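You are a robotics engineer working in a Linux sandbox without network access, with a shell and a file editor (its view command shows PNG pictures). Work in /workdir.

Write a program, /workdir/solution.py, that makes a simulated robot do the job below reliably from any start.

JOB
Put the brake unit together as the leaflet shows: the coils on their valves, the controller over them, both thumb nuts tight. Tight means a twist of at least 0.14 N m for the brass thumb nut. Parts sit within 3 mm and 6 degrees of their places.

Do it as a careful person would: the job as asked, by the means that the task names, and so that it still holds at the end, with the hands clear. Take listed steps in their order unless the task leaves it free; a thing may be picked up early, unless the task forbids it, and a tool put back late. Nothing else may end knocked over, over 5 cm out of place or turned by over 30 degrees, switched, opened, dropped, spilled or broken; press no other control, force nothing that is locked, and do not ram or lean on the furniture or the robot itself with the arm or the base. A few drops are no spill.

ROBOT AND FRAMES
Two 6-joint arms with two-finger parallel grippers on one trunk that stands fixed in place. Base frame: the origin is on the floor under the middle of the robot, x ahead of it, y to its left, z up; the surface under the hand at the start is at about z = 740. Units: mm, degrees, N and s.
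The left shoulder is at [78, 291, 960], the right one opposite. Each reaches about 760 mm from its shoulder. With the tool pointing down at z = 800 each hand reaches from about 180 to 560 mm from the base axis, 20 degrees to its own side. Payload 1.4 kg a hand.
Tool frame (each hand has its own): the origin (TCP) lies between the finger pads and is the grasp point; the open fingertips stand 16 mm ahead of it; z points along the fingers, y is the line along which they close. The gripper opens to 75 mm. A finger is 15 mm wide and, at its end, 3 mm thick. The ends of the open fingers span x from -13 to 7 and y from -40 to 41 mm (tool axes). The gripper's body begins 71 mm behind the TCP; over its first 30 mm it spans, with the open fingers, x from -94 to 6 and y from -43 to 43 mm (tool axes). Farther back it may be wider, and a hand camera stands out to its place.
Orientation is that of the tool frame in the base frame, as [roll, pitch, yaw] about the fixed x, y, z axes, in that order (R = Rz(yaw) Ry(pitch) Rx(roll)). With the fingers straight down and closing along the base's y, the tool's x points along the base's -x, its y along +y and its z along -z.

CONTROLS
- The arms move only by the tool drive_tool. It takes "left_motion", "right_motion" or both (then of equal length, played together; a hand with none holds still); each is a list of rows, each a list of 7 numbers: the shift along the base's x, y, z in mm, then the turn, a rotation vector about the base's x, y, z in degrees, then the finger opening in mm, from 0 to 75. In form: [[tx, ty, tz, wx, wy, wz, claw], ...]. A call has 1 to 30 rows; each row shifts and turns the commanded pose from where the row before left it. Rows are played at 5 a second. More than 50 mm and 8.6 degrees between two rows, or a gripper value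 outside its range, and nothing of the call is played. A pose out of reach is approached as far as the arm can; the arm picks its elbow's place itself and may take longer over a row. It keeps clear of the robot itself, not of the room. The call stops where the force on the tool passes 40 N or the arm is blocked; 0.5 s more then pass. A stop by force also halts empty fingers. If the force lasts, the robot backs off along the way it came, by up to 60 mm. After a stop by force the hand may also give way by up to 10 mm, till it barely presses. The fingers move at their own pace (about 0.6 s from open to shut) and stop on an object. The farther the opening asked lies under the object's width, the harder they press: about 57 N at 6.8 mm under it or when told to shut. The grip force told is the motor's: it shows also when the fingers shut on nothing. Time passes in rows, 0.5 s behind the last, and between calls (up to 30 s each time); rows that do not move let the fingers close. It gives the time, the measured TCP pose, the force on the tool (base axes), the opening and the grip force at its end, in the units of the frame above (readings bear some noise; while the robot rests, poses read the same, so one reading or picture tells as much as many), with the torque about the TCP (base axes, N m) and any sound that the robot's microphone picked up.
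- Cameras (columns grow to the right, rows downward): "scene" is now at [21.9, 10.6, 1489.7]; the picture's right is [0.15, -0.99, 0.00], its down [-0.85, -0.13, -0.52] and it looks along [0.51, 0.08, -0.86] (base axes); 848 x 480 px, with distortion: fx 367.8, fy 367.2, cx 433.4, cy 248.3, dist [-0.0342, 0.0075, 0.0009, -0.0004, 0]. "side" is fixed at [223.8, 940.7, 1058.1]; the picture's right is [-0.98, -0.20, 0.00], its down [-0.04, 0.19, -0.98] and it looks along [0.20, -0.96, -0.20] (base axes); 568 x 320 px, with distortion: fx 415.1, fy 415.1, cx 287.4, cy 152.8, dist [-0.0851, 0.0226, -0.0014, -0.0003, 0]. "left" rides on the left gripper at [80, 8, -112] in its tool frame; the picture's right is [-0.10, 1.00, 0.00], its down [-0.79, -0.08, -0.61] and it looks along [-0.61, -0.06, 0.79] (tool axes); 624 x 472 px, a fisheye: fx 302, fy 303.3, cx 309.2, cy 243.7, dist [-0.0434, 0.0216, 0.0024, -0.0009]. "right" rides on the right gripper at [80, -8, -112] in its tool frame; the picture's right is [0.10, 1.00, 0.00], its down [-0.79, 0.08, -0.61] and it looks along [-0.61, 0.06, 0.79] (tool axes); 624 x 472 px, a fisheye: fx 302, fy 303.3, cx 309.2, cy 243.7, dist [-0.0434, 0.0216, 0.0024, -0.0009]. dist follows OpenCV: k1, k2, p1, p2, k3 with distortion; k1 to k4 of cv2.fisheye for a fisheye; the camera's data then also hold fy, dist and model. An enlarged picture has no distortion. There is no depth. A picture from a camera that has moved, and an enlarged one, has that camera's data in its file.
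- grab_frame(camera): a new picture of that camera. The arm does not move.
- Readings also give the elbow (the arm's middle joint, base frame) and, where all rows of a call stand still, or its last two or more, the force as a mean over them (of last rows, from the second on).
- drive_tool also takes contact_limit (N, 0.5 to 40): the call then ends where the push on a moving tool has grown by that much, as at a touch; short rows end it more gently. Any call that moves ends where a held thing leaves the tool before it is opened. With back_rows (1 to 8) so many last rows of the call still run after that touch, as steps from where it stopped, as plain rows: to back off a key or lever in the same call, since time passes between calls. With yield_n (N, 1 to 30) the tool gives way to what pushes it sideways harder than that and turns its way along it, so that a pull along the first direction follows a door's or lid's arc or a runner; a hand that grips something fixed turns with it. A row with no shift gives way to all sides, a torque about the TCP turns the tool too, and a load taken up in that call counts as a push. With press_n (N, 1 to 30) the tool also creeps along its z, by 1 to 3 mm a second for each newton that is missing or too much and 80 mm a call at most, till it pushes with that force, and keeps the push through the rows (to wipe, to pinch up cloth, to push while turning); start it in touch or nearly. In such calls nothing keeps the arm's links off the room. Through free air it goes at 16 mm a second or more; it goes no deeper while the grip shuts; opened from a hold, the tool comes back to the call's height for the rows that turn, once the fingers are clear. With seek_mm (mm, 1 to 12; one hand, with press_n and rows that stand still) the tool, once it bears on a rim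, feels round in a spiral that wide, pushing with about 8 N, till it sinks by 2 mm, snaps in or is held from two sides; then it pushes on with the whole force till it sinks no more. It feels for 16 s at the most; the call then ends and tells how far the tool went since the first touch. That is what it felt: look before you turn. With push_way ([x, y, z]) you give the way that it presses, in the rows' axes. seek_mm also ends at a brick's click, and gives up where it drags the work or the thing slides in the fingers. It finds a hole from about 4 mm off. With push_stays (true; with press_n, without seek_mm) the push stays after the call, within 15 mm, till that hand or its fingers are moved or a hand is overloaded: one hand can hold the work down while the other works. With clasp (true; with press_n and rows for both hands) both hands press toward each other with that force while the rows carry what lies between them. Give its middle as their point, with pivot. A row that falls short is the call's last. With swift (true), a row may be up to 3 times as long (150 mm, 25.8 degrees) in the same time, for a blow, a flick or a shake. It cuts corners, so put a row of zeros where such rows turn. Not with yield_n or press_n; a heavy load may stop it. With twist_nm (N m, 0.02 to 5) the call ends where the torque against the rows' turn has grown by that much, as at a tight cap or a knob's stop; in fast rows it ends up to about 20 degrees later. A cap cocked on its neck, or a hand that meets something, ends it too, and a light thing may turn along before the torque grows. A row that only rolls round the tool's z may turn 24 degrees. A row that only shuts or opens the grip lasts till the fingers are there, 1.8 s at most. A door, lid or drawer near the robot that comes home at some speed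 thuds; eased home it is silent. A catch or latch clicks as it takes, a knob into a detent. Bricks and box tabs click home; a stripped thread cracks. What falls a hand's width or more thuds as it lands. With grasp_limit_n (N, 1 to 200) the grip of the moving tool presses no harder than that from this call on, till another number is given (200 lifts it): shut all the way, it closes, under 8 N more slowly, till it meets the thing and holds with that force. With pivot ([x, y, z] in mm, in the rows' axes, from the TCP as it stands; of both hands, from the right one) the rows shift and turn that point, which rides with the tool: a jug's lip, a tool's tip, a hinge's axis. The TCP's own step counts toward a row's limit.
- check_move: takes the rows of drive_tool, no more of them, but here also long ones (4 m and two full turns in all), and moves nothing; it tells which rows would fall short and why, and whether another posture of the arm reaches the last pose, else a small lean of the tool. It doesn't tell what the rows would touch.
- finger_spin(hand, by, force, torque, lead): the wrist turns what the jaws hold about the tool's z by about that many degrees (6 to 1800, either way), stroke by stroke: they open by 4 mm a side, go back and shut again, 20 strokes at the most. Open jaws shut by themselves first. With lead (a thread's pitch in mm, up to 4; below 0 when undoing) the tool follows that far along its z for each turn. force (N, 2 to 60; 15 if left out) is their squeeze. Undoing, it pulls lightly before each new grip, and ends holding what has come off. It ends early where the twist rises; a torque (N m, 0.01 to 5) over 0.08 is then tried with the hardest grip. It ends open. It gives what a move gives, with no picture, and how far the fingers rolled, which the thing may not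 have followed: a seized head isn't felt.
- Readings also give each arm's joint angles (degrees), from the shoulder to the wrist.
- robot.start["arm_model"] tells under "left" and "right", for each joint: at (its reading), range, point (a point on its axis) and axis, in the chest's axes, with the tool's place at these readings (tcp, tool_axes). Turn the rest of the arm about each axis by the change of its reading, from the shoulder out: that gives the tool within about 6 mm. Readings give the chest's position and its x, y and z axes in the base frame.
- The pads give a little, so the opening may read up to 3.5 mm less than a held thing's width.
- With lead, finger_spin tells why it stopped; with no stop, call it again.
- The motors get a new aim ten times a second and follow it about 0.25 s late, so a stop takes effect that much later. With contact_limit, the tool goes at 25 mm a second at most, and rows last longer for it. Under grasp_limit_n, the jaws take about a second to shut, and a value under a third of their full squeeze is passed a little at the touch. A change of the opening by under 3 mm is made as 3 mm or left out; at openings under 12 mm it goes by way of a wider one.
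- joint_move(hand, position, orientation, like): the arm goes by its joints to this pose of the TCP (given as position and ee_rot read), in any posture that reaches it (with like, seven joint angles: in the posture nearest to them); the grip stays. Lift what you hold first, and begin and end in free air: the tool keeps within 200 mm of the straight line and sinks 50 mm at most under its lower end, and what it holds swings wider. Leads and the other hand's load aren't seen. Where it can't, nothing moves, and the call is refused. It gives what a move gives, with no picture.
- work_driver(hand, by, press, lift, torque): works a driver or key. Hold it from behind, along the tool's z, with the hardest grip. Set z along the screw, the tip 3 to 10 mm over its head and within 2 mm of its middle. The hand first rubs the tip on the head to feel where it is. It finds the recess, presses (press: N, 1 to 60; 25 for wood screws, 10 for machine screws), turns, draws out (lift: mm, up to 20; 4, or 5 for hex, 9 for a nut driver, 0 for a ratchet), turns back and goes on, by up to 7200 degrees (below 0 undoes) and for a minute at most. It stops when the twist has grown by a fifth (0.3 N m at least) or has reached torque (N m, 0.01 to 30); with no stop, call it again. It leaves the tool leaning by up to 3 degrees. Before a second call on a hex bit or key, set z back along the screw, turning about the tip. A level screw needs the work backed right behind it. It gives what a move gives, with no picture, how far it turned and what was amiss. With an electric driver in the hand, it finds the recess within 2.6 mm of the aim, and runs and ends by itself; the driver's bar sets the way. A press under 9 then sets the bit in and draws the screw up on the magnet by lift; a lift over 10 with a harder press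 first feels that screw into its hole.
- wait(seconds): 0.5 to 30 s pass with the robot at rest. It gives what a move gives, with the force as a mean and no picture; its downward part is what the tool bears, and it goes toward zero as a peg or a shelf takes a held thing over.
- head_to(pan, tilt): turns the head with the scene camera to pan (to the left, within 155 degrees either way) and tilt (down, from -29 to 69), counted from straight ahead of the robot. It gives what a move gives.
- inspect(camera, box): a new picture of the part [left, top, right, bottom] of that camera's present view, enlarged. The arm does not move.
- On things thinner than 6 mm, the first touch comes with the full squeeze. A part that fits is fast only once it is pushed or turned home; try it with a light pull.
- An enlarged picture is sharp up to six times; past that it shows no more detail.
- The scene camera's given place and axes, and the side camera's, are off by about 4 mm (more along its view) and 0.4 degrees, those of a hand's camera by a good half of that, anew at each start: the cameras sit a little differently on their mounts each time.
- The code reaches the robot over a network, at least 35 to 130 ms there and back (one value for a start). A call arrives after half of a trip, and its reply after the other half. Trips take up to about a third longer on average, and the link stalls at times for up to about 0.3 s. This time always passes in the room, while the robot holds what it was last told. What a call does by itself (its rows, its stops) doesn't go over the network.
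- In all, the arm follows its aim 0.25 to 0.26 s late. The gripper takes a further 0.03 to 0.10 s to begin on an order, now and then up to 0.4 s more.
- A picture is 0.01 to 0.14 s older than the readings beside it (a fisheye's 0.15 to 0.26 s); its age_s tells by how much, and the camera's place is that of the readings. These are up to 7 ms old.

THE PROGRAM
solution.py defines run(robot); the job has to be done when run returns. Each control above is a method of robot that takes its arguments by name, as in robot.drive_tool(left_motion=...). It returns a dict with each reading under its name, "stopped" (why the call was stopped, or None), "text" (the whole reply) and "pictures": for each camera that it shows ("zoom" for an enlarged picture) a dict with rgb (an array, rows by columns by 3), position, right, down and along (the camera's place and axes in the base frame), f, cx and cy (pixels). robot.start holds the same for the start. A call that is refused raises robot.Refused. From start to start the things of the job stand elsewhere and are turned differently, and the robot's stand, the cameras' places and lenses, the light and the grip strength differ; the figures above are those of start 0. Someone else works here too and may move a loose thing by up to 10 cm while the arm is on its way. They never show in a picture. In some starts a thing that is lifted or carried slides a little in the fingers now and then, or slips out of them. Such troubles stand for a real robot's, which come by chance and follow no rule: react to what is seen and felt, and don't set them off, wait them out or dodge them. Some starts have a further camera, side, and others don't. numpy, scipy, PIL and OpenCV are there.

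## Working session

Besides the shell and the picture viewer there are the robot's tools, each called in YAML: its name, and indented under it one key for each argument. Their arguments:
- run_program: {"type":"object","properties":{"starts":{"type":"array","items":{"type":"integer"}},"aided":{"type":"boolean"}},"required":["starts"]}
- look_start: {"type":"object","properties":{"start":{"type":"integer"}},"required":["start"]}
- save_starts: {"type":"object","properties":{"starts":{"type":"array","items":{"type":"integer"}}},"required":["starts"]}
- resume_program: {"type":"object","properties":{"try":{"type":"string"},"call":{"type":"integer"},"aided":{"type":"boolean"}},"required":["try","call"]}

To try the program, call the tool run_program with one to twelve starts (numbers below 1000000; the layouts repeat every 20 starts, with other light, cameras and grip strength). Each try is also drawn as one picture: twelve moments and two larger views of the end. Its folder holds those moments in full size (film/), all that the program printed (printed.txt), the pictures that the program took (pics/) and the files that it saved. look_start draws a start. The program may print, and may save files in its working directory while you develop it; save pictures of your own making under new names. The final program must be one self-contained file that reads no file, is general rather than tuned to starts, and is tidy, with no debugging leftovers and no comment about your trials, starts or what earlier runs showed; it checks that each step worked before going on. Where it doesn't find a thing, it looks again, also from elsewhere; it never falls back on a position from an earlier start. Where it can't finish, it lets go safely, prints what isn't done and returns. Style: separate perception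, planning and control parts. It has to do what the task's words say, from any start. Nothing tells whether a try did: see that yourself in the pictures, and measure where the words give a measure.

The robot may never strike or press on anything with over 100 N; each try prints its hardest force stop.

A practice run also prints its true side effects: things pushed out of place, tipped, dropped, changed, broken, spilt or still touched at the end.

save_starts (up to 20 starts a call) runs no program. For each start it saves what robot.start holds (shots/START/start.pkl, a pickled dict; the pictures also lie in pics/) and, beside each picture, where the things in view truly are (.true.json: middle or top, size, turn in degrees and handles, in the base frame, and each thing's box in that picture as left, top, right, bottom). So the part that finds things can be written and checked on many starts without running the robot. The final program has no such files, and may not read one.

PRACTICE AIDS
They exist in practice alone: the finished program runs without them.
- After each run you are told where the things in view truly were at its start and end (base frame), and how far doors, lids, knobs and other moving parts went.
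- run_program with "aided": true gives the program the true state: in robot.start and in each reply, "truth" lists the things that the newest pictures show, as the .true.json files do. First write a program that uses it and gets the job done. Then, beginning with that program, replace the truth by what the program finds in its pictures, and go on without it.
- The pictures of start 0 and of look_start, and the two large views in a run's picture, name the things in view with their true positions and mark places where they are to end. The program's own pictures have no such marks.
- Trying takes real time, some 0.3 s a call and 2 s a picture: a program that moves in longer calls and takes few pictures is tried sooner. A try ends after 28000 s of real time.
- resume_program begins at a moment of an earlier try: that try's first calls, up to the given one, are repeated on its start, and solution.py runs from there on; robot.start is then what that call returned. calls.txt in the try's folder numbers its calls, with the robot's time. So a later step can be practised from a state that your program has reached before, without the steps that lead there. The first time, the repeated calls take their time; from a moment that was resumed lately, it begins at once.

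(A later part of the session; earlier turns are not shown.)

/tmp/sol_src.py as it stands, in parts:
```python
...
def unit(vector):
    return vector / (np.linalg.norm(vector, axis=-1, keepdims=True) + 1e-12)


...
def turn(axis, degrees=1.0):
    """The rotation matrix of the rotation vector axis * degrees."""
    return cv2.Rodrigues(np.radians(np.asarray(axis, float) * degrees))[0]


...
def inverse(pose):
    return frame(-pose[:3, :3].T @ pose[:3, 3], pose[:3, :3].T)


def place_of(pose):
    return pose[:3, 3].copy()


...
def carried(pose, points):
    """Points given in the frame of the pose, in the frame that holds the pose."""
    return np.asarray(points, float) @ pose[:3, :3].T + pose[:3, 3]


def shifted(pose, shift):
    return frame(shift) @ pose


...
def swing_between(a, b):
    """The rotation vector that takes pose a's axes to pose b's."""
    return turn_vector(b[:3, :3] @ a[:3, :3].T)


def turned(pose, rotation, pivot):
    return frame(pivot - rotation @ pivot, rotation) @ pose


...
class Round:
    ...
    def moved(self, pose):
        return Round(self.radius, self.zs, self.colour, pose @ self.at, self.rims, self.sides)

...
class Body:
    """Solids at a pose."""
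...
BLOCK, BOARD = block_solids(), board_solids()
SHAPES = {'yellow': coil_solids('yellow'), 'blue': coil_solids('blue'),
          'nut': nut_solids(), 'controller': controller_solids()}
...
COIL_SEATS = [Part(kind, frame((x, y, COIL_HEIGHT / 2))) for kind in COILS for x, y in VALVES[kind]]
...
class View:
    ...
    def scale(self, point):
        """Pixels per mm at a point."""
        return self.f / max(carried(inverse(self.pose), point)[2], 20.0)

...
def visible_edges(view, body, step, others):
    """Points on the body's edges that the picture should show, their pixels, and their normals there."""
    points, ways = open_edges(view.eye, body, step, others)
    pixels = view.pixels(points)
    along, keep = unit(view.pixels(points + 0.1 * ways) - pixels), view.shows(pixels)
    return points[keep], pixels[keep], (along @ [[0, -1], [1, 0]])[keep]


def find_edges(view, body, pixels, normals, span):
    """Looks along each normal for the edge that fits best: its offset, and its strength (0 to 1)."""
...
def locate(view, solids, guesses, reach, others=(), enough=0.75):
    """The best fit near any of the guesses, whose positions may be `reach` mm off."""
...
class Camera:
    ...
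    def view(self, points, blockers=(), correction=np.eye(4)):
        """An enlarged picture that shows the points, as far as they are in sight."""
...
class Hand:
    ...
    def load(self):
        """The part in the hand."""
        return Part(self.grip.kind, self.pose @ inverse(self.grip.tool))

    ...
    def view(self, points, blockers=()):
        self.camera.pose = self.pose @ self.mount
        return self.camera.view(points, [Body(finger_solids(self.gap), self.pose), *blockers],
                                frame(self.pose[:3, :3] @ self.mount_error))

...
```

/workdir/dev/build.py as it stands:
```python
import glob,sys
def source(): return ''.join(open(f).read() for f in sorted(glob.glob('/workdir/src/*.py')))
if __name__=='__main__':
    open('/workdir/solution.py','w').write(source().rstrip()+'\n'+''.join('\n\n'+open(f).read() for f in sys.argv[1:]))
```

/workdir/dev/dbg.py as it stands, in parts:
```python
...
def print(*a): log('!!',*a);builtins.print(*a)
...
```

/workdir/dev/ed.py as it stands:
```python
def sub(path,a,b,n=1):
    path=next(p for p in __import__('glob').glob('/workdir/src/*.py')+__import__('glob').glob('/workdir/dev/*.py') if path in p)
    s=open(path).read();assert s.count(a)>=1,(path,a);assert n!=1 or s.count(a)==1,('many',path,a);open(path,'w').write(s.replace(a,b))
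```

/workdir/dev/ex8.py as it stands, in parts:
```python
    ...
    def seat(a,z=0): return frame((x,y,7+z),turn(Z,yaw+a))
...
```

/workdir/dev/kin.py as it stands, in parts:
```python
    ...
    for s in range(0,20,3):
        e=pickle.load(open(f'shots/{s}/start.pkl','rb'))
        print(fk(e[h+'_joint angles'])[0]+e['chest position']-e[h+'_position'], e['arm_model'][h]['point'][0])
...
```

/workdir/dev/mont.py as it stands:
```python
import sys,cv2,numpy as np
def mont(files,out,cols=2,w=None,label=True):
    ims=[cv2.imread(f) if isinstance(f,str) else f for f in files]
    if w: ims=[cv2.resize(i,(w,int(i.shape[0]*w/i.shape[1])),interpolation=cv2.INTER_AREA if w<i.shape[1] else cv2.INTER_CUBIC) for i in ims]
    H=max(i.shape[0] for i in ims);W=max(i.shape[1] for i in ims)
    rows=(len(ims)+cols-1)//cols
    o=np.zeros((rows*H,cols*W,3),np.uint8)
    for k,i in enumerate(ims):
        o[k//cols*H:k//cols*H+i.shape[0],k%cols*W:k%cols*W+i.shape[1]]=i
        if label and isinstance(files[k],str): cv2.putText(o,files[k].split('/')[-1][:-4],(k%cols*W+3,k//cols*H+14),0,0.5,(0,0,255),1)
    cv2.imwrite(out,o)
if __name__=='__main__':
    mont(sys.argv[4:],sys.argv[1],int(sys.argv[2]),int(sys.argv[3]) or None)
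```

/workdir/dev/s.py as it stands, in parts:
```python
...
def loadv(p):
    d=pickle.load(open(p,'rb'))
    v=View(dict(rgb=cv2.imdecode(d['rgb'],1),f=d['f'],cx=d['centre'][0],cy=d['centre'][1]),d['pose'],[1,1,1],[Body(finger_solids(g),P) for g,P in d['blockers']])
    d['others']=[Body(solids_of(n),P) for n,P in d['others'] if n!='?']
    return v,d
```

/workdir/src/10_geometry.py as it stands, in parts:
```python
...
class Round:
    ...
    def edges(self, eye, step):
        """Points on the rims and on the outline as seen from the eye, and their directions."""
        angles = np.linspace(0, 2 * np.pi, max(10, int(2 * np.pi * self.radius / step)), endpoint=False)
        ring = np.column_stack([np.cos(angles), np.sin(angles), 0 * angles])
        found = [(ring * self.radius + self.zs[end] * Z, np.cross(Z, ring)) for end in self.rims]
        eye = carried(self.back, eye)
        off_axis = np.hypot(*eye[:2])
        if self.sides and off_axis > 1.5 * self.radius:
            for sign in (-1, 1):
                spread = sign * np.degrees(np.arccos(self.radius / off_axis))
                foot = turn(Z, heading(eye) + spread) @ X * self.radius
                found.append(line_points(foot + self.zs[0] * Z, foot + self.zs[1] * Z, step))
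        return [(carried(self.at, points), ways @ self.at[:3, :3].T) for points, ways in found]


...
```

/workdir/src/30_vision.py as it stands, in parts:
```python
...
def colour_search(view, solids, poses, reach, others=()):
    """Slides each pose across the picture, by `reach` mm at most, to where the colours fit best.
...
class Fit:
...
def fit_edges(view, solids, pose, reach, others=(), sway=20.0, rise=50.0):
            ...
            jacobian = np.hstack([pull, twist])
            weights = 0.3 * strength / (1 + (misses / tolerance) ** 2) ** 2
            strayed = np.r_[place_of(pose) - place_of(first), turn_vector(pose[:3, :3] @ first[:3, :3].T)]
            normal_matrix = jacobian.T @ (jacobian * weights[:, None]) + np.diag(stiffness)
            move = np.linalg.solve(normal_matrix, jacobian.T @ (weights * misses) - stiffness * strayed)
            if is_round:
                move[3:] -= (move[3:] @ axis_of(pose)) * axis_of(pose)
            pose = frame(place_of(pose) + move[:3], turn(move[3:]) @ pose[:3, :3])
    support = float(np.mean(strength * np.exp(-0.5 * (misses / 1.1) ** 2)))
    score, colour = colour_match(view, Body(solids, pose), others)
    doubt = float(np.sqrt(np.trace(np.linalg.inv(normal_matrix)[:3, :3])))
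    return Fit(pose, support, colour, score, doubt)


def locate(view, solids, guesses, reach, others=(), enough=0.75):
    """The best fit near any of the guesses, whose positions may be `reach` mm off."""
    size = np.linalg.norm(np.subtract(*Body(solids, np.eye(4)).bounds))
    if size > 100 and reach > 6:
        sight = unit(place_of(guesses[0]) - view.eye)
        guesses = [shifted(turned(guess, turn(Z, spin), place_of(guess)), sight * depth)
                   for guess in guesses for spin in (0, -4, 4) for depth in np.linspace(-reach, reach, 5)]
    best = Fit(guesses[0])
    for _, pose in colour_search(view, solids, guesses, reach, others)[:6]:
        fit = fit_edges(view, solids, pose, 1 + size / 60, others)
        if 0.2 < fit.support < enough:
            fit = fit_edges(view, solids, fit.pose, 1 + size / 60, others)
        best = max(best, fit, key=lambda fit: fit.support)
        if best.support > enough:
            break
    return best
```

View /workdir/view/a.png

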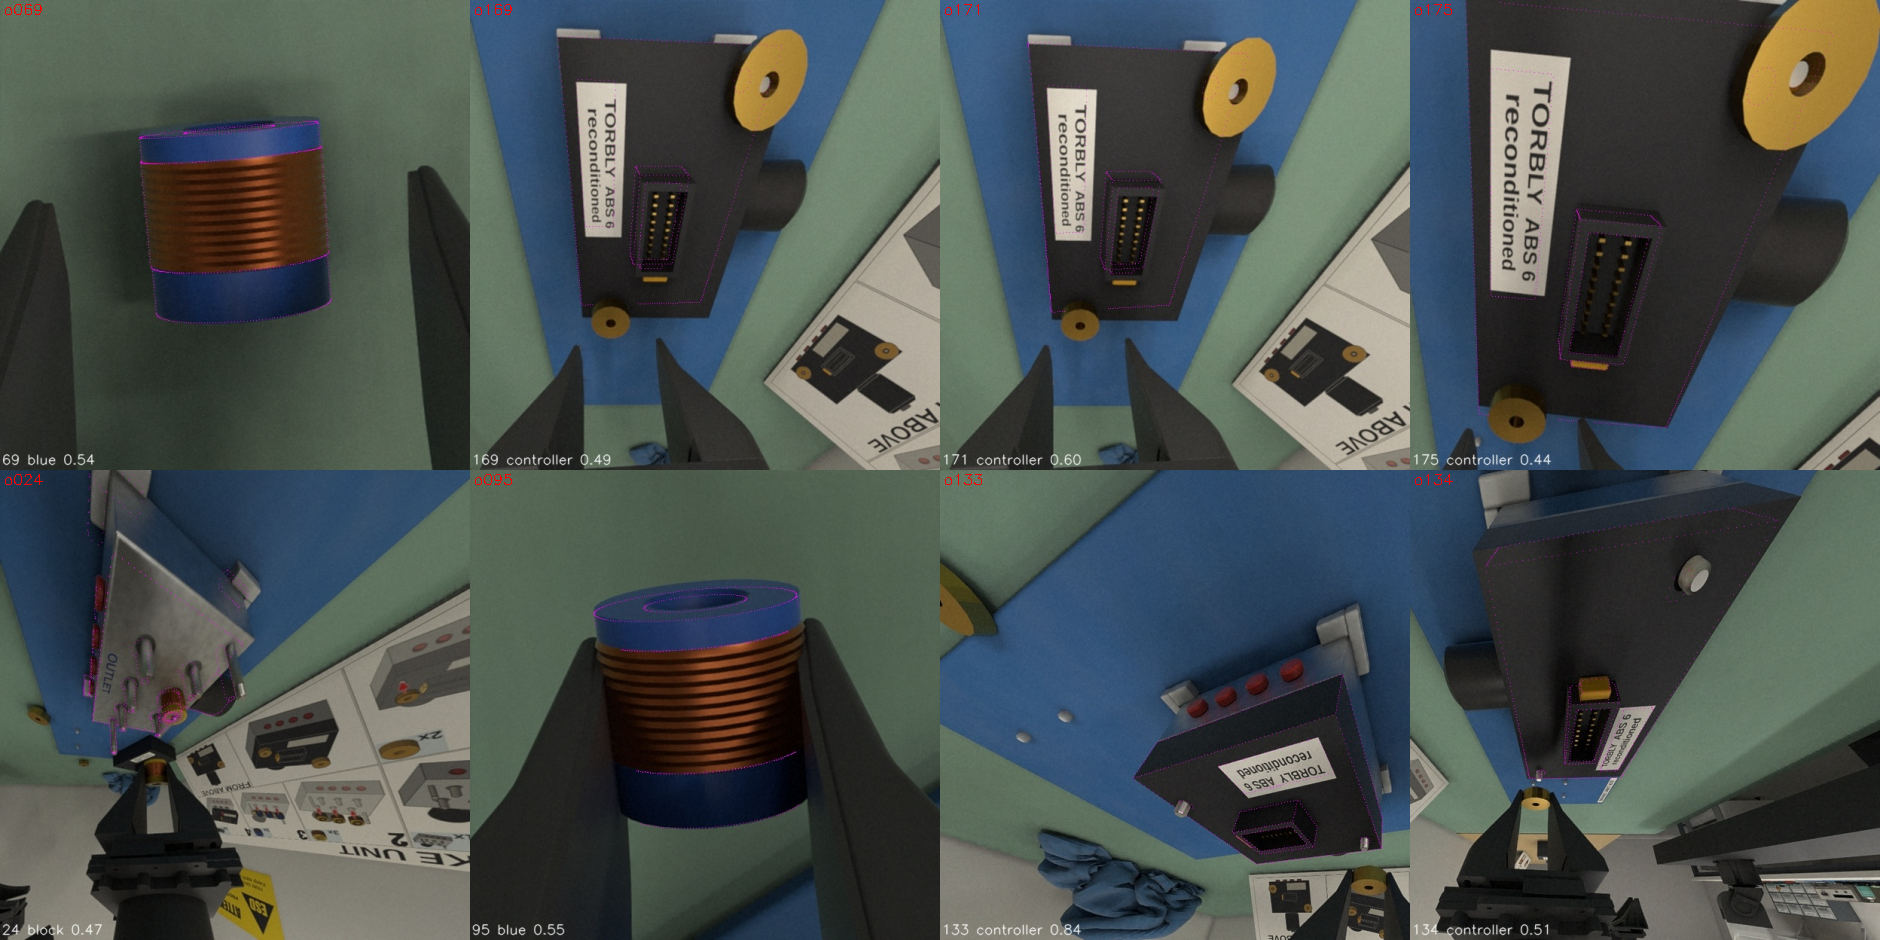

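```bash
cd /workdir && sed -n 634,654p runs/019_start62/log.txt | sed -E 's/ +/ /g' | cut -c1-190; sed -n 1172,1194p runs/019_start66/log.txt | sed -E 's/ +/ /g'| cut -c1-190; ls runs/019_start62 | grep -v -E 'jpg|pkl'; cat runs/019_start62/printed.txt; python3 - <<'EOF'
import pickle
d=pickle.load(open('/workdir/shots/0/start.pkl','rb'));print([k for k in d])
EOF
```

```text
 l release<stroke c656 t820 [525.8 166.4 846.7] lag [ 0.4 -1.7 -4.6] [-0. 0. 0.3] F [ 3.9 -1.6 0.3] M [ 2. -3. 4.] gap 43.0 0.0 
 #158 controller r5 sup 0.81 col 2.4 doubt 0.13 d [-0.1 -0.3 0.2] rot [-0. -0. 0.] 0.2s
 #159 nut r5 sup 0.85 col 2.8 doubt 0.16 d [-0.6 0.2 -0.2] rot [ 0. 0.1 -0. ] 0.2s
 NUT end 1 height 0.50 tool miss [1.2 0.2 2. ] ends differ [-6. 3.3 0.4]
 l swing<stroke c659 t824 [527.8 155.2 850. ] lag [-0.4 -1.9 -1.5] [-0.3 -0.5 -0.5] F [-5.1 1.2 -0.2] M [ 0. -3. -1.] gap 43.0 0.1 
 l close<stroke c660 t825 [527.2 155.7 850.1] lag [-1. -1.4 -1.4] [-0.2 -0.3 -0.2] F [ 4.2 -1.2 2.9] M [ 9. 28. -5.] gap 24.5 59.2 
 l swing<feel c661 t827 [526.9 156. 850.2] lag [-0.9 -1.5 -1.3] [-0.2 -0.2 1.3] F [ 4.3 -1.5 3.6] M [-7. 9. 14.] gap 24.5 58.9 
 l swing<feel c662 t828 [526.7 156.3 850. ] lag [-0.6 -1.7 -1.5] [-0.1 -0.4 1.3] F [ 1.9 -1. 2.4] M [-4. 11. 16.] gap 24.5 58.8 
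 l swing<feel c663 t829 [526.6 157.1 850. ] lag [-0.3 -1.3 -1.5] [-0.3 -0.1 1.5] F [ 3.4 -1.5 4.3] M [10. 16. 26.] gap 24.5 59.1 
 l swing<feel c664 t830 [526.3 157.4 849.8] lag [-0.2 -1.5 -1.7] [-0.2 -0.3 2. ] F [-2.3 0.4 1. ] M [-1. 4. 25.] gap 24.5 59.3 
 l swing<feel c665 t831 [526.1 157.6 849.9] lag [ 0. -1.8 -1.7] [-0.1 -0.1 1.6] F [ 3. -2.4 3.8] M [ 3. 7. 22.] gap 24.3 59.0 
 l swing<feel c666 t832 [526.2 158. 850. ] lag [ 0.4 -1.9 -1.6] [ 0.1 -0.3 1.3] F [ 3.9 -1.2 2.7] M [-7. -3. 9.] gap 23.9 58.8 
 l swing<feel c667 t834 [526.8 158.9 850. ] lag [ 1.3 -1.5 -1.6] [ 0.2 -0.5 0.3] F [ 4.4 -2. 3. ] M [-2. 2. -8.] gap 23.0 59.0 
 l swing<feel c668 t835 [526.8 158.1 850.3] lag [ 1.6 -2.9 -1.3] [-0.1 -0.7 1.8] F [ 4.7 -1.4 2.8] M [ 2. 4. 23.] gap 22.9 59.3 
 l swing<feel c669 t836 [526.9 158.6 850.2] lag [ 2. -2.9 -1.4] [-0.4 -0.6 3.4] F [-0.8 -0.1 0.7] M [ 4. -5. 60.] gap 22.9 59.4 
 TWISTS [ 13 13 24 22 21 7 -10 21 55]
 l release<stroke c670 t837 [526.7 159.3 850.1] lag [ 1.8 -2.2 -1.5] [ 0.1 -0.5 0.7] F [ 0.7 -0.5 1. ] M [ 1. -4. 8.] gap 42.8 0.1 
 l withdraw<screw_nut c671 t838 [524.8 160.3 868.3] lag [-0.1 -1.2 -5.3] [ 0.3 -0.1 0.6] F [-0.4 -0.2 -1.8] M [-1. -1. 3.] gap 42.8 0.1 
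 l withdraw<screw_nut c672 t840 [524.8 159.9 881.6] lag [-0.1 -1.6 -4. ] [ 0.3 -0.1 0.5] F [ 0.7 0. -1.6] M [ 0. -4. 1.] gap 42.8 0.0 
 l travel<step c673 t843 [249.7 459.7 976.1] lag [-0.3 -0.3 -3.9] [0.3 0. 0.3] F [ 0.1 0.2 -0.2] M [3. 0. 1.] gap 42.8 0.0 
== SURVEY 13 c680 7s (real 660) filled [0, 1, 2, 3, 4, 5, 6, 7] lacking [0, 0, 0, 0] block [496.4 111.6 790.8] n[ 439 -253 743]/1
 #265 controller r5 sup 0.81 col 2.1 doubt 0.12 d [-0.4 0.9 -0.5] rot [-0. 0. 0.1] 0.3s
 #266 nut r5 sup 0.84 col 2.7 doubt 0.14 d [-0.6 -0.2 -0.5] rot [-0.2 0.1 0. ] 0.2s
 NUT end 1 height 0.17 tool miss [ 0.3 -0.5 -0.3] ends differ [ 1.3 -1.6 0.5]
 r swing<stroke c1183 t1672 [ 470.8 -136.7 848.2] lag [ 1.2 -0.4 -5.2] [ 0.1 -0.1 -0.5] F [-1.9 -0.5 -0.9] M [-5. -5. -1.] gap 43.2 0.1 
 r close<stroke c1184 t1673 [ 469.4 -136.6 848.2] lag [-0.2 -0.3 -5.2] [-0. 0.2 -0.4] F [ 0.6 -0.2 0. ] M [ 8. -5. -6.] gap 24.4 57.9 
 r swing<feel c1185 t1674 [ 469.4 -137. 848.1] lag [-0.1 -0.6 -5.3] [0. 0.1 0.4] F [-3.5 -2.1 -0.4] M [-16. 17. 3.] gap 24.4 57.5 
 r swing<feel c1186 t1676 [ 469.6 -137.7 848.1] lag [ 0.2 -1.3 -5.3] [0.1 0. 0.8] F [-3. -1.1 1. ] M [-12. 18. 3.] gap 24.1 57.8 
 r swing<feel c1187 t1677 [ 469.3 -137. 848.3] lag [ 0.1 -0.5 -5.1] [ 0.1 -0. 0.8] F [-3.6 -1.7 0.1] M [-1. 11. 6.] gap 24.4 57.4 
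 r swing<feel c1188 t1678 [ 469.4 -137.5 848.4] lag [ 0.3 -1. -5. ] [ 0.1 -0.1 1.2] F [ 1.1 -0.8 -0.3] M [-11. 29. 12.] gap 24.1 57.3 
 r swing<feel c1189 t1679 [ 469.2 -137.8 848.2] lag [ 0.2 -1.2 -5.3] [ 0. -0.2 1.4] F [-2.9 -2. -0.5] M [ 0. 14. 17.] gap 24.1 58.0 
 r swing<feel c1190 t1681 [ 469.3 -138.2 848.3] lag [ 0.5 -1.6 -5.2] [ 0. -0.3 1.7] F [-2.8 -1.4 -0.1] M [-1. 18. 21.] gap 24.1 57.8 
 r swing<feel c1191 t1682 [ 469.9 -137.3 848.1] lag [ 1.2 -0.7 -5.4] [ 0.2 -0.1 0.7] F [-3.1 -1.7 0.5] M [0. 8. 8.] gap 23.8 57.9 
 r swing<feel c1192 t1683 [ 470. -136.7 848.7] lag [ 1.4 -0.2 -4.8] [ 0.2 -0.4 0.5] F [4.8 2.4 0.5] M [-11. 36. -4.] gap 22.9 58.0 
 r swing<feel c1193 t1684 [ 470.2 -137.1 848.4] lag [ 1.7 -0.6 -5.1] [-0.2 -0.3 1.7] F [-4.8 -2.6 0.3] M [ 9. -6. 21.] gap 22.9 58.6 
 r swing<feel c1194 t1686 [ 470.2 -137.1 848.5] lag [ 1.8 -0.7 -5.1] [-0.2 -0.5 2. ] F [-1.2 -1.2 -0.2] M [ 1. 9. 27.] gap 22.9 58.0 
 r swing<feel c1195 t1687 [ 470.2 -137.2 848.5] lag [ 1.9 -0.8 -5.1] [-0.3 -0.6 2.3] F [-4.7 -3.1 -1. ] M [-2. 3. 35.] gap 22.9 58.4 
 r swing<feel c1196 t1688 [ 470.1 -138.1 848.6] lag [ 1.9 -1.8 -5. ] [-0.5 -0.6 4. ] F [-3.1 -1.6 0.3] M [14. 10. 67.] gap 22.9 57.6 
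 TWISTS [-1 -1 2 8 13 16 4 -7 17 23 32 63]
 r release<stroke c1197 t1690 [ 469.8 -135.7 850.1] lag [ 1.6 0.6 -3.5] [-0. -0.4 0.5] F [-0.2 0.2 -0.2] M [ 1. -5. 3.] gap 42.9 0.1 
 r withdraw<screw_nut c1198 t1691 [ 469.3 -135.2 870.1] lag [ 1.1 1.1 -5.5] [-0.1 -0.1 0.2] F [ 0.2 -0.4 -1.2] M [ 0. -2. 2.] gap 42.9 0.0 
 r withdraw<screw_nut c1199 t1692 [ 469.4 -135.7 893.8] lag [ 1.2 0.6 -5.8] [-0.2 -0.2 0.2] F [-0.2 0. -1.2] M [-4. -4. 2.] gap 42.9 0.0 
 r travel<step c1200 t1696 [ 252.9 -398.7 978.6] lag [ 2.9 1.3 -1.4] [ 0.3 -0.5 -0.1] F [ 2.7 -0.4 0.6] M [ 3. -2. -2.] gap 42.9 0.0 
== SURVEY 19 c1206 6s (real 1173) filled [0, 1, 2, 3, 4, 5, 6, 7, 8] lacking [0, 0, 0, 0] block [490.8 -89.3 797. ]
calls.txt
film
film.png
log.txt
pics
printed.txt
solution.py
Trying again: the left hand does not see what it came for.
Trying again: the left hand does not see what it came for.
Trying again: the left hand does not see what it came for.
The brake unit is assembled, and both nuts are tight.
['stopped', 'text', 'time_s', 'left_position', 'left_ee_rot', 'left_contact_force', 'left_moment', 'left_finger_gap', 'left_grip_force', 'left_joint angles', 'left_elbow', 'right_position', 'right_ee_rot', 'right_contact_force', 'right_moment', 'right_finger_gap', 'right_grip_force', 'right_joint angles', 'right_elbow', 'chest position', 'chest axes', 'head pan, tilt', 'pictures', 'arm_model']
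```

```bash
cd /workdir && grep -h "NOT OK" runs/019*/log.txt | cut -c100-500; cat > dev/t_weak.py <<'EOF'
from s import *
import sys
def solids_for(d):
    if d['name']=='block': return BLOCK+[s.moved(seat.pose) for seat in COIL_SEATS[:d['ncoils']] for s in SHAPES[seat.kind]]
    return SHAPES[d['name']]
def load(p):
    v,d=loadv(p);v.blockers+=d['others'];d['solids']=solids_for(d)
    if d.get('extra'): d['solids']=d['solids']+[s.moved(P) for P in d['extra'] for s in SHAPES['nut']]
    return v,d
if __name__=='__main__':
    tot=[]
    for p in sys.argv[1:]:
        v,d=load(p)
        t=time.time();f=locate(v,d['solids'],d['guesses'],d['reach'],d['others'],**d['k']);g=d['guesses'][0];tot.append(f.support)
        print(p[5:],d['name'],'r%d'%d['reach'],'%.2f %.2f %.1fs'%(f.support,f.doubt,time.time()-t),(place_of(f.pose)-place_of(g)).round(1),swing_between(g,f.pose).round(1))
    print(np.mean(tot))
EOF
cat > dev/weak.txt <<'EOF'
runs/019_start62/v169.pkl runs/019_start62/v171.pkl runs/019_start62/v175.pkl runs/019_start66/v024.pkl runs/019_start66/v134.pkl runs/018_start60/v077.pkl
runs/019_start62/v069.pkl runs/019_start62/v071.pkl runs/019_start62/v073.pkl runs/019_start62/v075.pkl runs/019_start66/v095.pkl runs/019_start66/v086.pkl runs/019_start67/v077.pkl runs/019_start67/v081.pkl runs/019_start67/v096.pkl runs/019_start61/v004.pkl runs/019_start61/v040.pkl
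EOF
cd dev && python3 - <<'EOF'
from ed import sub
sub('30_vision','''def find_edges(view, body, pixels, normals, span):
    """Looks along each normal for the edge that fits best: its offset, and its strength (0 to 1)."""
    offsets = np.arange(-span - 3, span + 4)
    path = pixels[:, None] + offsets[None, :, None] * normals[:, None]
    along = normals[:, None] @ [[0, 1], [-1, 0]]
''','''def find_edges(view, body, pixels, strides, span):
    """Looks across each edge, `span` strides to either side, for the best match: its offset and strength."""
    offsets = np.arange(-span - 3, span + 4)
    path = pixels[:, None] + offsets[None, :, None] * strides[:, None]
    along = strides[:, None] @ [[0, 1], [-1, 0]]
''')
sub('30_vision','pixels + side * 2.5 * normals','pixels + side * 2.5 * strides')
sub('30_vision','''def fit_edges(''','''def pull_of(view, points, normals):
    """By how much each point moves along its normal in the picture when it is shifted along x, y and z."""
    pixels = view.pixels(points)
    return np.column_stack([((view.pixels(points + 0.01 * axis) - pixels) * normals).sum(axis=1) / 0.01
                            for axis in (X, Y, Z)])


def fit_edges(''')
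sub('30_vision','''    for span in np.int32(np.ceil(np.r_[widest, np.geomspace(widest, 3, 4), 3])):
''','''    for span, power in zip(np.int32(np.ceil(np.r_[widest, np.geomspace(widest, 3, 4), 3])), (1, 1, 1, 1, 0.7, 0.5)):
''')
sub('30_vision','''        offsets, strength = find_edges(view, body, pixels, normals, span)
        goals, local = pixels + offsets[:, None] * normals, carried(inverse(pose), points)
''','''        # Edges near the camera move farther in the picture, so they are looked for in longer strides.
        nearness = np.linalg.norm(pull_of(view, points, normals), axis=1, keepdims=True) / (1.15 * scale)
        stride = np.clip(nearness, 1, 8) ** power
        offsets, strength = find_edges(view, body, pixels, normals * stride, span)
        goals, local = pixels + offsets[:, None] * normals * stride, carried(inverse(pose), points)
''')
sub('30_vision','''            misses = ((goals - view.pixels(points)) * normals).sum(axis=1)
            pull = np.column_stack([((view.pixels(points + 0.01 * axis) - view.pixels(points)) * normals)
                                    .sum(axis=1) / 0.01 for axis in (X, Y, Z)])
''','''            misses = ((goals - view.pixels(points)) * normals / stride).sum(axis=1)
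            pull = pull_of(view, points, normals / stride)
''')
EOF
cd .. && python3 dev/t_weak.py $(cat dev/weak.txt)
```

```text
1. -1.] gap 0.0 37.6 NOT OK stopped in row 7 (right hand): the held thing left the tool; the commanded pose is now the measured one
019_start62/v169.pkl controller r36 0.54 0.31 1.3s [ -2.3 -10.8  -8. ] [-1.9 -7.   3.8]
019_start62/v171.pkl controller r36 0.62 0.29 1.2s [-7.6 -4.1 -8.7] [-0.3  6.5  3.8]
019_start62/v175.pkl controller r5 0.77 0.10 0.4s [ 0.7  0.8 13.4] [-0.2 -6.8  0.3]
019_start66/v024.pkl block r36 0.82 0.19 1.7s [ 4.8 -1.1 -1.8] [-1.4  1.4 -0.1]
019_start66/v134.pkl controller r14 0.85 0.11 0.6s [0.6 0.2 2.5] [ 0.3 -0.8  0. ]
018_start60/v077.pkl block r28 0.87 1.00 1.3s [ 1.6 20.   6.9] [ 1.6 -3.1 -0.9]
019_start62/v069.pkl blue r6 0.54 0.18 0.3s [-1.4 -2.  -0.4] [ 0.1 -1.7  0.1]
019_start62/v071.pkl blue r6 0.54 0.14 0.3s [ 0.8  0.7 -0.9] [ 0.1 -2.   0.3]
019_start62/v073.pkl blue r5 0.53 0.19 0.3s [ 1.  -0.5 -0.3] [ 0.1 -3.1  0.4]
019_start62/v075.pkl blue r5 0.52 0.19 0.3s [ 0.2 -0.5  0.2] [-3.2 -1.2  0.2]
019_start66/v095.pkl blue r5 0.56 0.17 0.3s [ 0.4 -0.7 -0.2] [-1.2 -2.3 -0.1]
019_start66/v086.pkl blue r6 0.65 0.12 0.3s [-0.5 -1.   1.2] [-0.  -0.2 -0.2]
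019_start67/v077.pkl blue r6 0.55 0.13 0.3s [ 1.4  4.1 -1.1] [-0.9  2.  -0.1]
019_start67/v081.pkl blue r5 0.64 0.11 0.3s [ 1.1  2.6 -0.7] [-1.5  0.7  0. ]
019_start67/v096.pkl blue r5 0.59 0.15 0.3s [ 0.1 -0.4  0. ] [-0.5  0.2 -0. ]
019_start61/v004.pkl yellow r6 0.66 0.11 0.3s [ 0.3 -1.4  0.4] [ 0.1 -0.  -0. ]
019_start61/v040.pkl blue r6 0.67 0.11 0.3s [ 0.1 -1.5  0.3] [-0.1  0.2  0. ]
0.6426322151062728
```

```bash
cd /workdir && cat > dev/t_sup.py <<'EOF'
from t_weak import *
ims=[]
for p in sys.argv[1:]:
    v,d=load(p);f=locate(v,d['solids'],d['guesses'],d['reach'],d['others']);b=Body(d['solids'],f.pose)
    pts,px,n=visible_edges(v,b,3/v.scale(place_of(f.pose)),d['others']);off,st=find_edges(v,b,px,n,3)
    im=np.clip(v.rgb*1.3,0,255).astype(np.uint8)[:,:,::-1].copy()
    for q,o,s_ in zip(px,off,st):
        g=s_*np.exp(-.5*(o/1.1)**2)
        cv2.circle(im,tuple(np.int32(q+.5)),1,(0,255,0) if g>0.6 else (0,0,255) if s_<0.6 else (255,0,255),-1)
    c=np.int32(px.mean(0));r=int(np.abs(px-c).max())+10
    im=cv2.getRectSubPix(im,(2*r,2*r),tuple(map(float,c)));im=cv2.resize(im,(450,450));cv2.putText(im,'%s %.2f'%(p[-14:],f.support),(2,14),0,.5,(255,255,255))
    ims.append(im)
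mont(ims,'view/a.png',4)
EOF
python3 dev/t_sup.py runs/019_start62/v069.pkl runs/019_start62/v075.pkl runs/019_start66/v095.pkl runs/019_start66/v086.pkl runs/019_start67/v077.pkl runs/019_start67/v096.pkl runs/019_start61/v004.pkl runs/019_start61/v040.pkl
```

```text
(no output)
```

View /workdir/view/a.png

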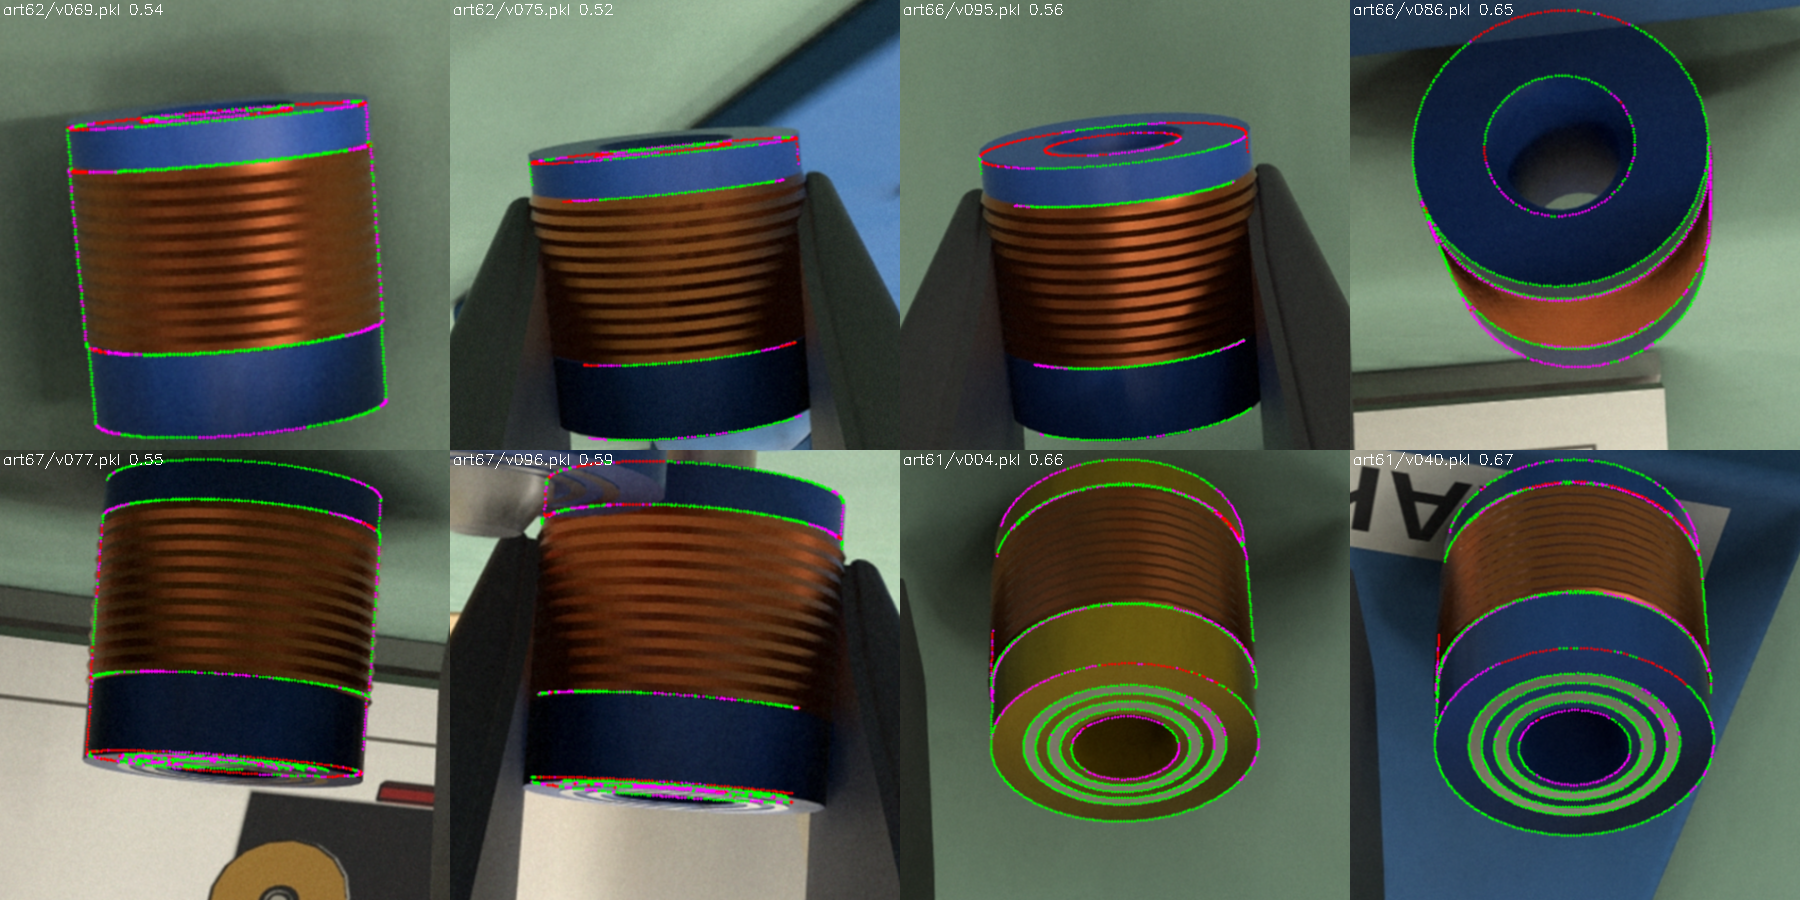

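```bash
cd /workdir/dev && python3 - <<'EOF'
from ed import sub
sub('10_geometry','''        found = [(ring * self.radius + self.zs[end] * Z, np.cross(Z, ring)) for end in self.rims]
        eye = carried(self.back, eye)
        off_axis = np.hypot(*eye[:2])
''','''        eye = carried(self.back, eye)
        off_axis = np.hypot(*eye[:2])
        if np.ptp(self.zs) < 0.04 and abs(eye[2] - self.zs[0]) < 0.3 * off_axis:
            return []  # a flat mark that is seen edge-on tells nothing
        found = [(ring * self.radius + self.zs[end] * Z, np.cross(Z, ring)) for end in self.rims]
''')
s=open('/workdir/src/30_vision.py').read()
i=s.index('def locate(')
s=s[:i]+'''def neighbours(eye, pose, depth, lean):
    """Poses that look much like this one: nearer, farther, turned and leaning."""
    sight = unit(place_of(pose) - eye)
    turns = [turn(Z, spin) for spin in (0, -4, 4)] * bool(depth) + [turn(way, lean) for way in (X, -X, Y, -Y) if lean]
    return [shifted(turned(pose, rotation, place_of(pose)), sight * step)
            for rotation in turns for step in np.unique(np.linspace(-depth, depth, 5))] or [pose]


def locate(view, solids, guesses, reach, others=(), enough=0.75):
    """The best fit near any of the guesses, whose positions may be `reach` mm off.

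    If the first search gives no good fit, the surroundings of its best one are searched in finer steps.
    """
    size = np.linalg.norm(np.subtract(*Body(solids, np.eye(4)).bounds))
    large = size > 100
    guesses = [pose for guess in guesses for pose in neighbours(view.eye, guess, reach * (large and reach > 6), 0)]
    best = Fit(guesses[0])
    for _ in range(3):
        for _, pose in colour_search(view, solids, guesses, reach, others)[:4]:
            fit = fit_edges(view, solids, pose, 1 + size / 60, others)
            if 0.2 < fit.support < enough:
                fit = fit_edges(view, solids, fit.pose, 1 + size / 60, others)
            best = max(best, fit, key=lambda fit: fit.support)
            if best.support > enough:
                return best
        guesses, reach = neighbours(view.eye, best.pose, 10 * large, 4 if large else 8), 10
    return best
'''
open('/workdir/src/30_vision.py','w').write(s)
sub('30_vision',"np.exp(-0.5 * (misses / 1.1) ** 2)","np.exp(-0.5 * (misses / max(1.1, 0.15 * scale)) ** 2)")
EOF
cd .. && python3 dev/t_weak.py $(cat dev/weak.txt)
```

```text
019_start62/v169.pkl controller r36 0.79 0.14 2.5s [-6.6 -4.3  4.6] [-1.2 -0.4  4. ]
019_start62/v171.pkl controller r36 0.79 0.14 1.8s [-6.6 -4.4  4.4] [-1.2 -0.4  4. ]
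019_start62/v175.pkl controller r5 0.77 0.10 0.3s [ 0.7  0.8 13.4] [-0.2 -6.8  0.3]
019_start66/v024.pkl block r36 0.82 0.19 1.7s [ 4.8 -1.1 -1.8] [-1.4  1.4 -0.1]
019_start66/v134.pkl controller r14 0.85 0.11 0.6s [0.6 0.2 2.5] [ 0.3 -0.8  0. ]
018_start60/v077.pkl block r28 0.87 1.00 1.3s [ 1.6 20.   6.9] [ 1.6 -3.1 -0.9]
019_start62/v069.pkl blue r6 0.91 0.13 0.2s [-2.  -2.   0.5] [-0.   0.9 -0.2]
019_start62/v071.pkl blue r6 0.91 0.12 0.3s [ 0.3  0.6 -0. ] [-0.   0.   0.3]
019_start62/v073.pkl blue r5 0.78 0.19 0.2s [ 0.5 -1.1  0.4] [ 0.1 -0.9 -0.5]
019_start62/v075.pkl blue r5 0.95 0.16 0.6s [-0.2  0.4 -0.3] [ 0.2 -0.3  1. ]
019_start66/v095.pkl blue r5 0.96 0.14 0.2s [-0.2 -0.1  1.2] [-0.1 -0.2 -0.2]
019_start66/v086.pkl blue r6 0.79 0.12 0.2s [-0.5 -1.   1.2] [-0.  -0.2 -0.2]
019_start67/v077.pkl blue r6 0.86 0.09 0.3s [-0.6  3.4 -0.1] [ 0.1  0.1 -0. ]
019_start67/v081.pkl blue r5 0.75 0.16 0.2s [ 0.3  1.3 -0.4] [-2.4  0.5  0. ]
019_start67/v096.pkl blue r5 0.65 0.18 1.1s [-0.3 -0.9  0.2] [-1.1 -0.6  0. ]
019_start61/v004.pkl yellow r6 0.80 0.11 0.3s [ 0.3 -1.4  0.4] [ 0.1 -0.  -0. ]
019_start61/v040.pkl blue r6 0.80 0.11 0.3s [ 0.2 -1.4  0.3] [-0.1  0.2  0. ]
0.8264063551785591
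```

```bash
cd /workdir && sed -n 227,256p runs/019_start62/log.txt | sed -E 's/ +/ /g' | cut -c1-170; ls runs/019_start62/film; python3 dev/mont.py view/a.png 5 360 runs/019_start62/o0{62,63,64,65,66}.jpg
```

```text
== PLAN 2s cost 14.7 blue left tilt -54 w 22 [375.2 356. 748. ] 90 -> [285. 105. 751.3] 24 RELAY
 l travel<take c275 t282 [366.9 357.7 808.3] lag [ 0.4 0.4 -0.4] [0.5 0.2 0.1] F [0.6 0.5 1. ] M [1. 4. 0.] gap 40.5 0.1 
 #63 blue r28 sup 0.88 col 1.3 doubt 0.18 d [-2.2 -2. 5.1] rot [-0.2 -1.2 3.2] 0.2s
 l correct<take c277 t283 [363.9 353.1 796.3] lag [ 0.2 -1.3 0.3] [ 0. 0. -0.4] F [-0.1 1.1 1.4] M [ 2. 4. -1.] gap 40.5 0.1 
 l correct<reach c278 t284 [364.1 354.7 778.2] lag [ 0.2 -1.4 -0.1] [-0.1 0.1 -0.4] F [-1.4 -0.2 2.2] M [ 0. -1. -6.] gap 40.5 0.1 
 #64 blue r6 sup 0.83 col 1.4 doubt 0.09 d [-0.7 0.9 0.1] rot [-0. -0.2 -0. ] 0.3s
 l correct<reach c280 t286 [361.9 355. 762.2] lag [-1.2 -2.1 0.4] [-0.3 0.4 -0.3] F [0. 0.2 2.1] M [-1. 2. -3.] gap 40.5 0.0 
 l correct<reach c281 t287 [362.6 355. 761. ] lag [-1.4 -2.6 -0.4] [-0.2 0.3 -0.2] F [-0.6 -0.4 1.7] M [-3. 3. 2.] gap 40.5 0.0 
 #65 blue r6 sup 0.82 col 0.3 doubt 0.08 d [-0.6 0.5 0. ] rot [-0. -0. 0.1] 0.3s
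 l close<take c283 t290 [364.2 356.1 760.9] lag [ 0.2 -1.5 -0.5] [-0.1 -0.1 -0.1] F [-0.7 -0.1 -0.6] M [ 3. -2. 1.] gap 20.7 18.0 
 l withdraw<take c284 t292 [363.2 355.9 781.9] lag [-0.8 -1.7 -1.5] [-0.2 0.1 -0.1] F [-0.6 0.4 -0.2] M [ 0. -3. -7.] gap 20.5 17.8 
 l withdraw<take c285 t293 [362. 356.3 793.6] lag [-2. -1.3 -1.8] [-0.2 0.3 0.1] F [-0.4 -0.3 -1.6] M [-2. -3. 1.] gap 20.5 17.6 
 #66 blue r5 sup 0.86 col -0.2 doubt 0.10 d [-0.3 -0.6 1.1] rot [0. 0.1 0.4] 0.3s
 held at [-2.5 -0.6 11.2] axis [ 46.3 -0.4 -33.8]
 l travel<set_down c287 t297 [289.4 105.2 801.2] lag [ 1. -0.4 -1. ] [-0. -0.3 -0.4] F [0.5 1.1 1.1] M [4. 1. 0.] gap 20.7 17.3 
 #67 blue r5 sup 0.90 col 2.0 doubt 0.09 d [ 0.4 0.3 -0.4] rot [0.1 0.2 0.1] 0.4s
 held at [-3. -0.3 11.3] axis [ 46.2 -0.5 -33.9]
 l correct<set_down c289 t299 [287.1 106. 789. ] lag [ 0.1 0.1 -0.7] [ 0.3 -0.3 -0.7] F [-1.9 0.4 1.3] M [ 4. 1. -7.] gap 20.7 18.0 
 l set_down<transfer c290 t300 [287.3 106.3 785.4] lag [ 0.3 0.4 -0.3] [ 0.3 -0.3 -0.6] F [-2.4 1.1 1.5] M [ 6. 1. -2.] gap 20.7 17.9 
 l set_down<transfer c291 t301 [287.6 106.6 780.7] lag [ 0.6 0.7 -1. ] [ 0.3 -0.3 -0.6] F [-1.8 0.9 0.8] M [-1. 2. -1.] gap 20.7 17.8 
 l set_down<transfer c292 t302 [287.4 106.6 777.3] lag [ 0.4 0.7 -0.4] [ 0.3 -0.2 -0.6] F [-2.1 1.5 1.5] M [ 1. 0. -1.] gap 20.7 17.4 
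 l set_down<transfer c293 t303 [287.4 106.4 776.5] lag [0.4 0.5 2.8] [ 0.3 -0.2 -0.5] F [-3. 1.3 4. ] M [4. 3. 2.] gap 20.7 18.2 
 l set_down<transfer c294 t304 [287.5 106.5 776. ] lag [0.5 0.6 6.3] [ 0.3 -0.1 -0.4] F [0.1 0.6 5. ] M [13. 12. -4.] gap 20.7 18.2 
 l set_down<transfer c295 t305 [287.1 106.1 776.7] lag [0.1 0.2 0.7] [ 0.1 -0.2 -0.4] F [ 1.1 -0.8 1.1] M [ 5. 3. -1.] gap 20.7 17.8 
 l release<set_down c296 t306 [286.5 106. 775.9] lag [-0.5 0.1 -0.1] [ 0.3 -0.2 -0.3] F [-1.5 0.5 1. ] M [ 3. 1. -2.] gap 39.8 0.1 
 l withdraw<set_down c297 t307 [286.9 105.7 794.4] lag [-0.1 -0.2 -3.6] [ 0.2 -0.3 -0.2] F [ 1.3 -0.8 -2.1] M [-3. -5. -6.] gap 39.8 0.0 
 l withdraw<set_down c298 t308 [287.6 105.5 818.5] lag [ 0.6 -0.4 -3.5] [ 0.2 -0.3 -0.2] F [-0.5 1.1 -1.9] M [-4. -2. -1.] gap 39.8 0.1 
 l travel<step c299 t313 [250.2 457.1 977.2] lag [ 0.2 -2.9 -2.8] [-0.1 -0.3 0.2] F [-0.8 0.1 -1.6] M [ 1. -1. 0.] gap 39.8 0.1 
== SURVEY 8 c309 10s (real 328) filled [0, 1, 2, 3, 4] lacking [0, 0, 0, 0] block [496.4 111.6 790.8] c[592 -49 776]/0 n[ 439 -253 743]/1 n[ 330 -135 743]/1 b[315 111 748
== PLAN 1s cost 12.2 blue left tilt 66 w 22 [315.6 111.1 748. ] 90 -> [345. 35. 750.6] 18 RELAY
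00_0s.png
01_40s.png
02_73s.png
03_128s.png
04_203s.png
05_316s.png
06_435s.png
07_600s.png
08_746s.png
09_923s.png
10_1083s.png
11_1291s.png
```

View /workdir/view/a.png

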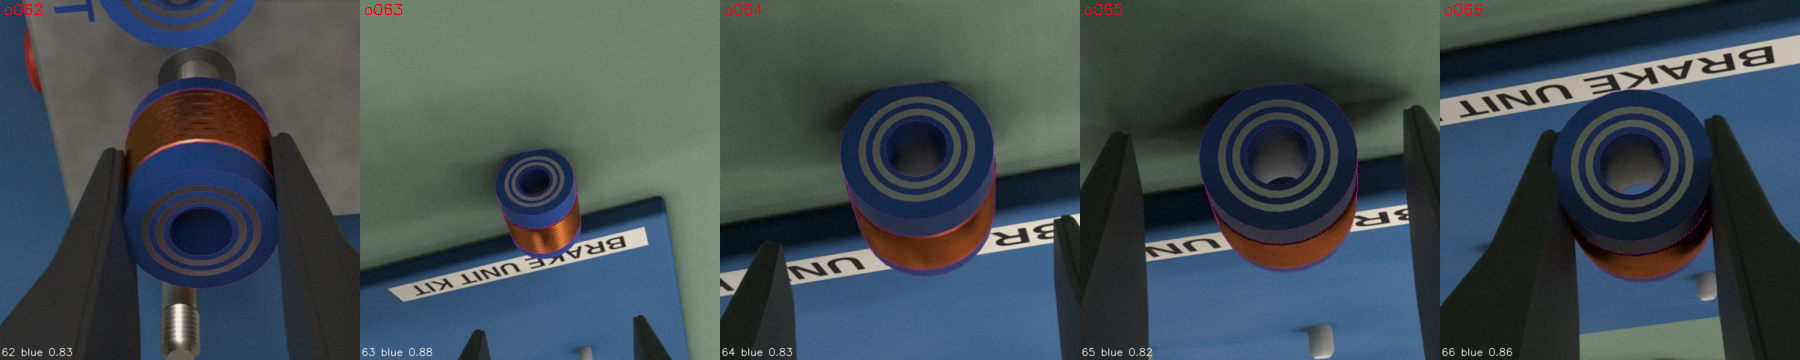

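```bash
cd /workdir && cat > /tmp/a.py <<'EOF'
import sys; sys.path.insert(0,'/workdir/dev')
from s import *
ims=[]
for s in range(20):
    d=pickle.load(open(f'shots/{s}/start.pkl','rb'));p=d['pictures']['scene']
    t=json.load(open(glob.glob(f'shots/{s}/pics/*scene.true.json')[0]))
    if s==0: print(json.dumps(t)[:1500])
    items=t if isinstance(t,list) else t.get('things',t)
    box=None
    for it in items:
        if 'leaflet' in str(it.get('name','')) or 'instruction' in str(it.get('name','')): box=it.get('box')
    im=p['rgb'][:,:,::-1]
    if box: l,tp,r,b=map(int,box);im=im[max(tp,0):b,max(l,0):r]
    else: im=im[:200,200:650]
    im=cv2.resize(im,(470,260),interpolation=cv2.INTER_CUBIC);cv2.putText(im,str(s),(2,16),0,.6,(0,0,255),2);ims.append(im)
mont(ims,'view/a.png',4)
EOF
python3 /tmp/a.py
```

```text
{"time_s": 0.0, "things": [{"name": "yellow valve coil", "centre": [650.0, 178.0, 751.0], "size": [23.0, 23.0, 22.0], "yaw": 103.0, "tilt": 0, "foot_top_z": [740.0, 762.0], "box": [401, 175, 410, 188]}, {"name": "yellow valve coil", "centre": [553.0, 387.0, 751.0], "size": [23.0, 23.0, 22.0], "yaw": -135.0, "tilt": 0, "foot_top_z": [740.0, 762.0], "box": [313, 195, 324, 207]}, {"name": "yellow valve coil", "centre": [382.0, 211.0, 751.0], "size": [23.0, 23.0, 22.0], "yaw": -4.0, "tilt": 0, "foot_top_z": [740.0, 762.0], "box": [364, 261, 375, 274]}, {"name": "blue valve coil", "centre": [367.0, 154.0, 751.0], "size": [23.0, 23.0, 22.0], "yaw": -25.0, "tilt": 0, "foot_top_z": [740.0, 762.0], "box": [387, 271, 398, 284]}, {"name": "blue valve coil", "centre": [510.0, 255.0, 759.0], "size": [23.0, 23.0, 22.0], "yaw": -178.0, "tilt": 0, "foot_top_z": [748.0, 770.0]}, {"name": "blue valve coil", "centre": [450.0, 309.0, 759.0], "size": [23.0, 23.0, 22.0], "yaw":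 15.0, "tilt": 0, "foot_top_z": [748.0, 770.0]}, {"name": "brake controller", "centre": [591.0, -102.0, 772.0], "size": [124.0, 92.0, 49.0], "yaw": 142.0, "tilt": 0, "foot_top_z": [748.0, 797.0], "box": [480, 182, 531, 237]}, {"name": "brass thumb nut", "centre": [428.0, -208.0, 755.0], "size": [26.0, 26.0, 14.0], "yaw": 53.0, "tilt": 0, "foot_top_z": [748.0, 762.0], "box": [549, 267, 557, 280]}, {"name": "brass thumb nut", "centre": [322.0, -124.0, 747.0], "size": [26.0, 26.0, 14.0], "yaw": 28.0, "tilt": 0, "foot_top_z": [7
```

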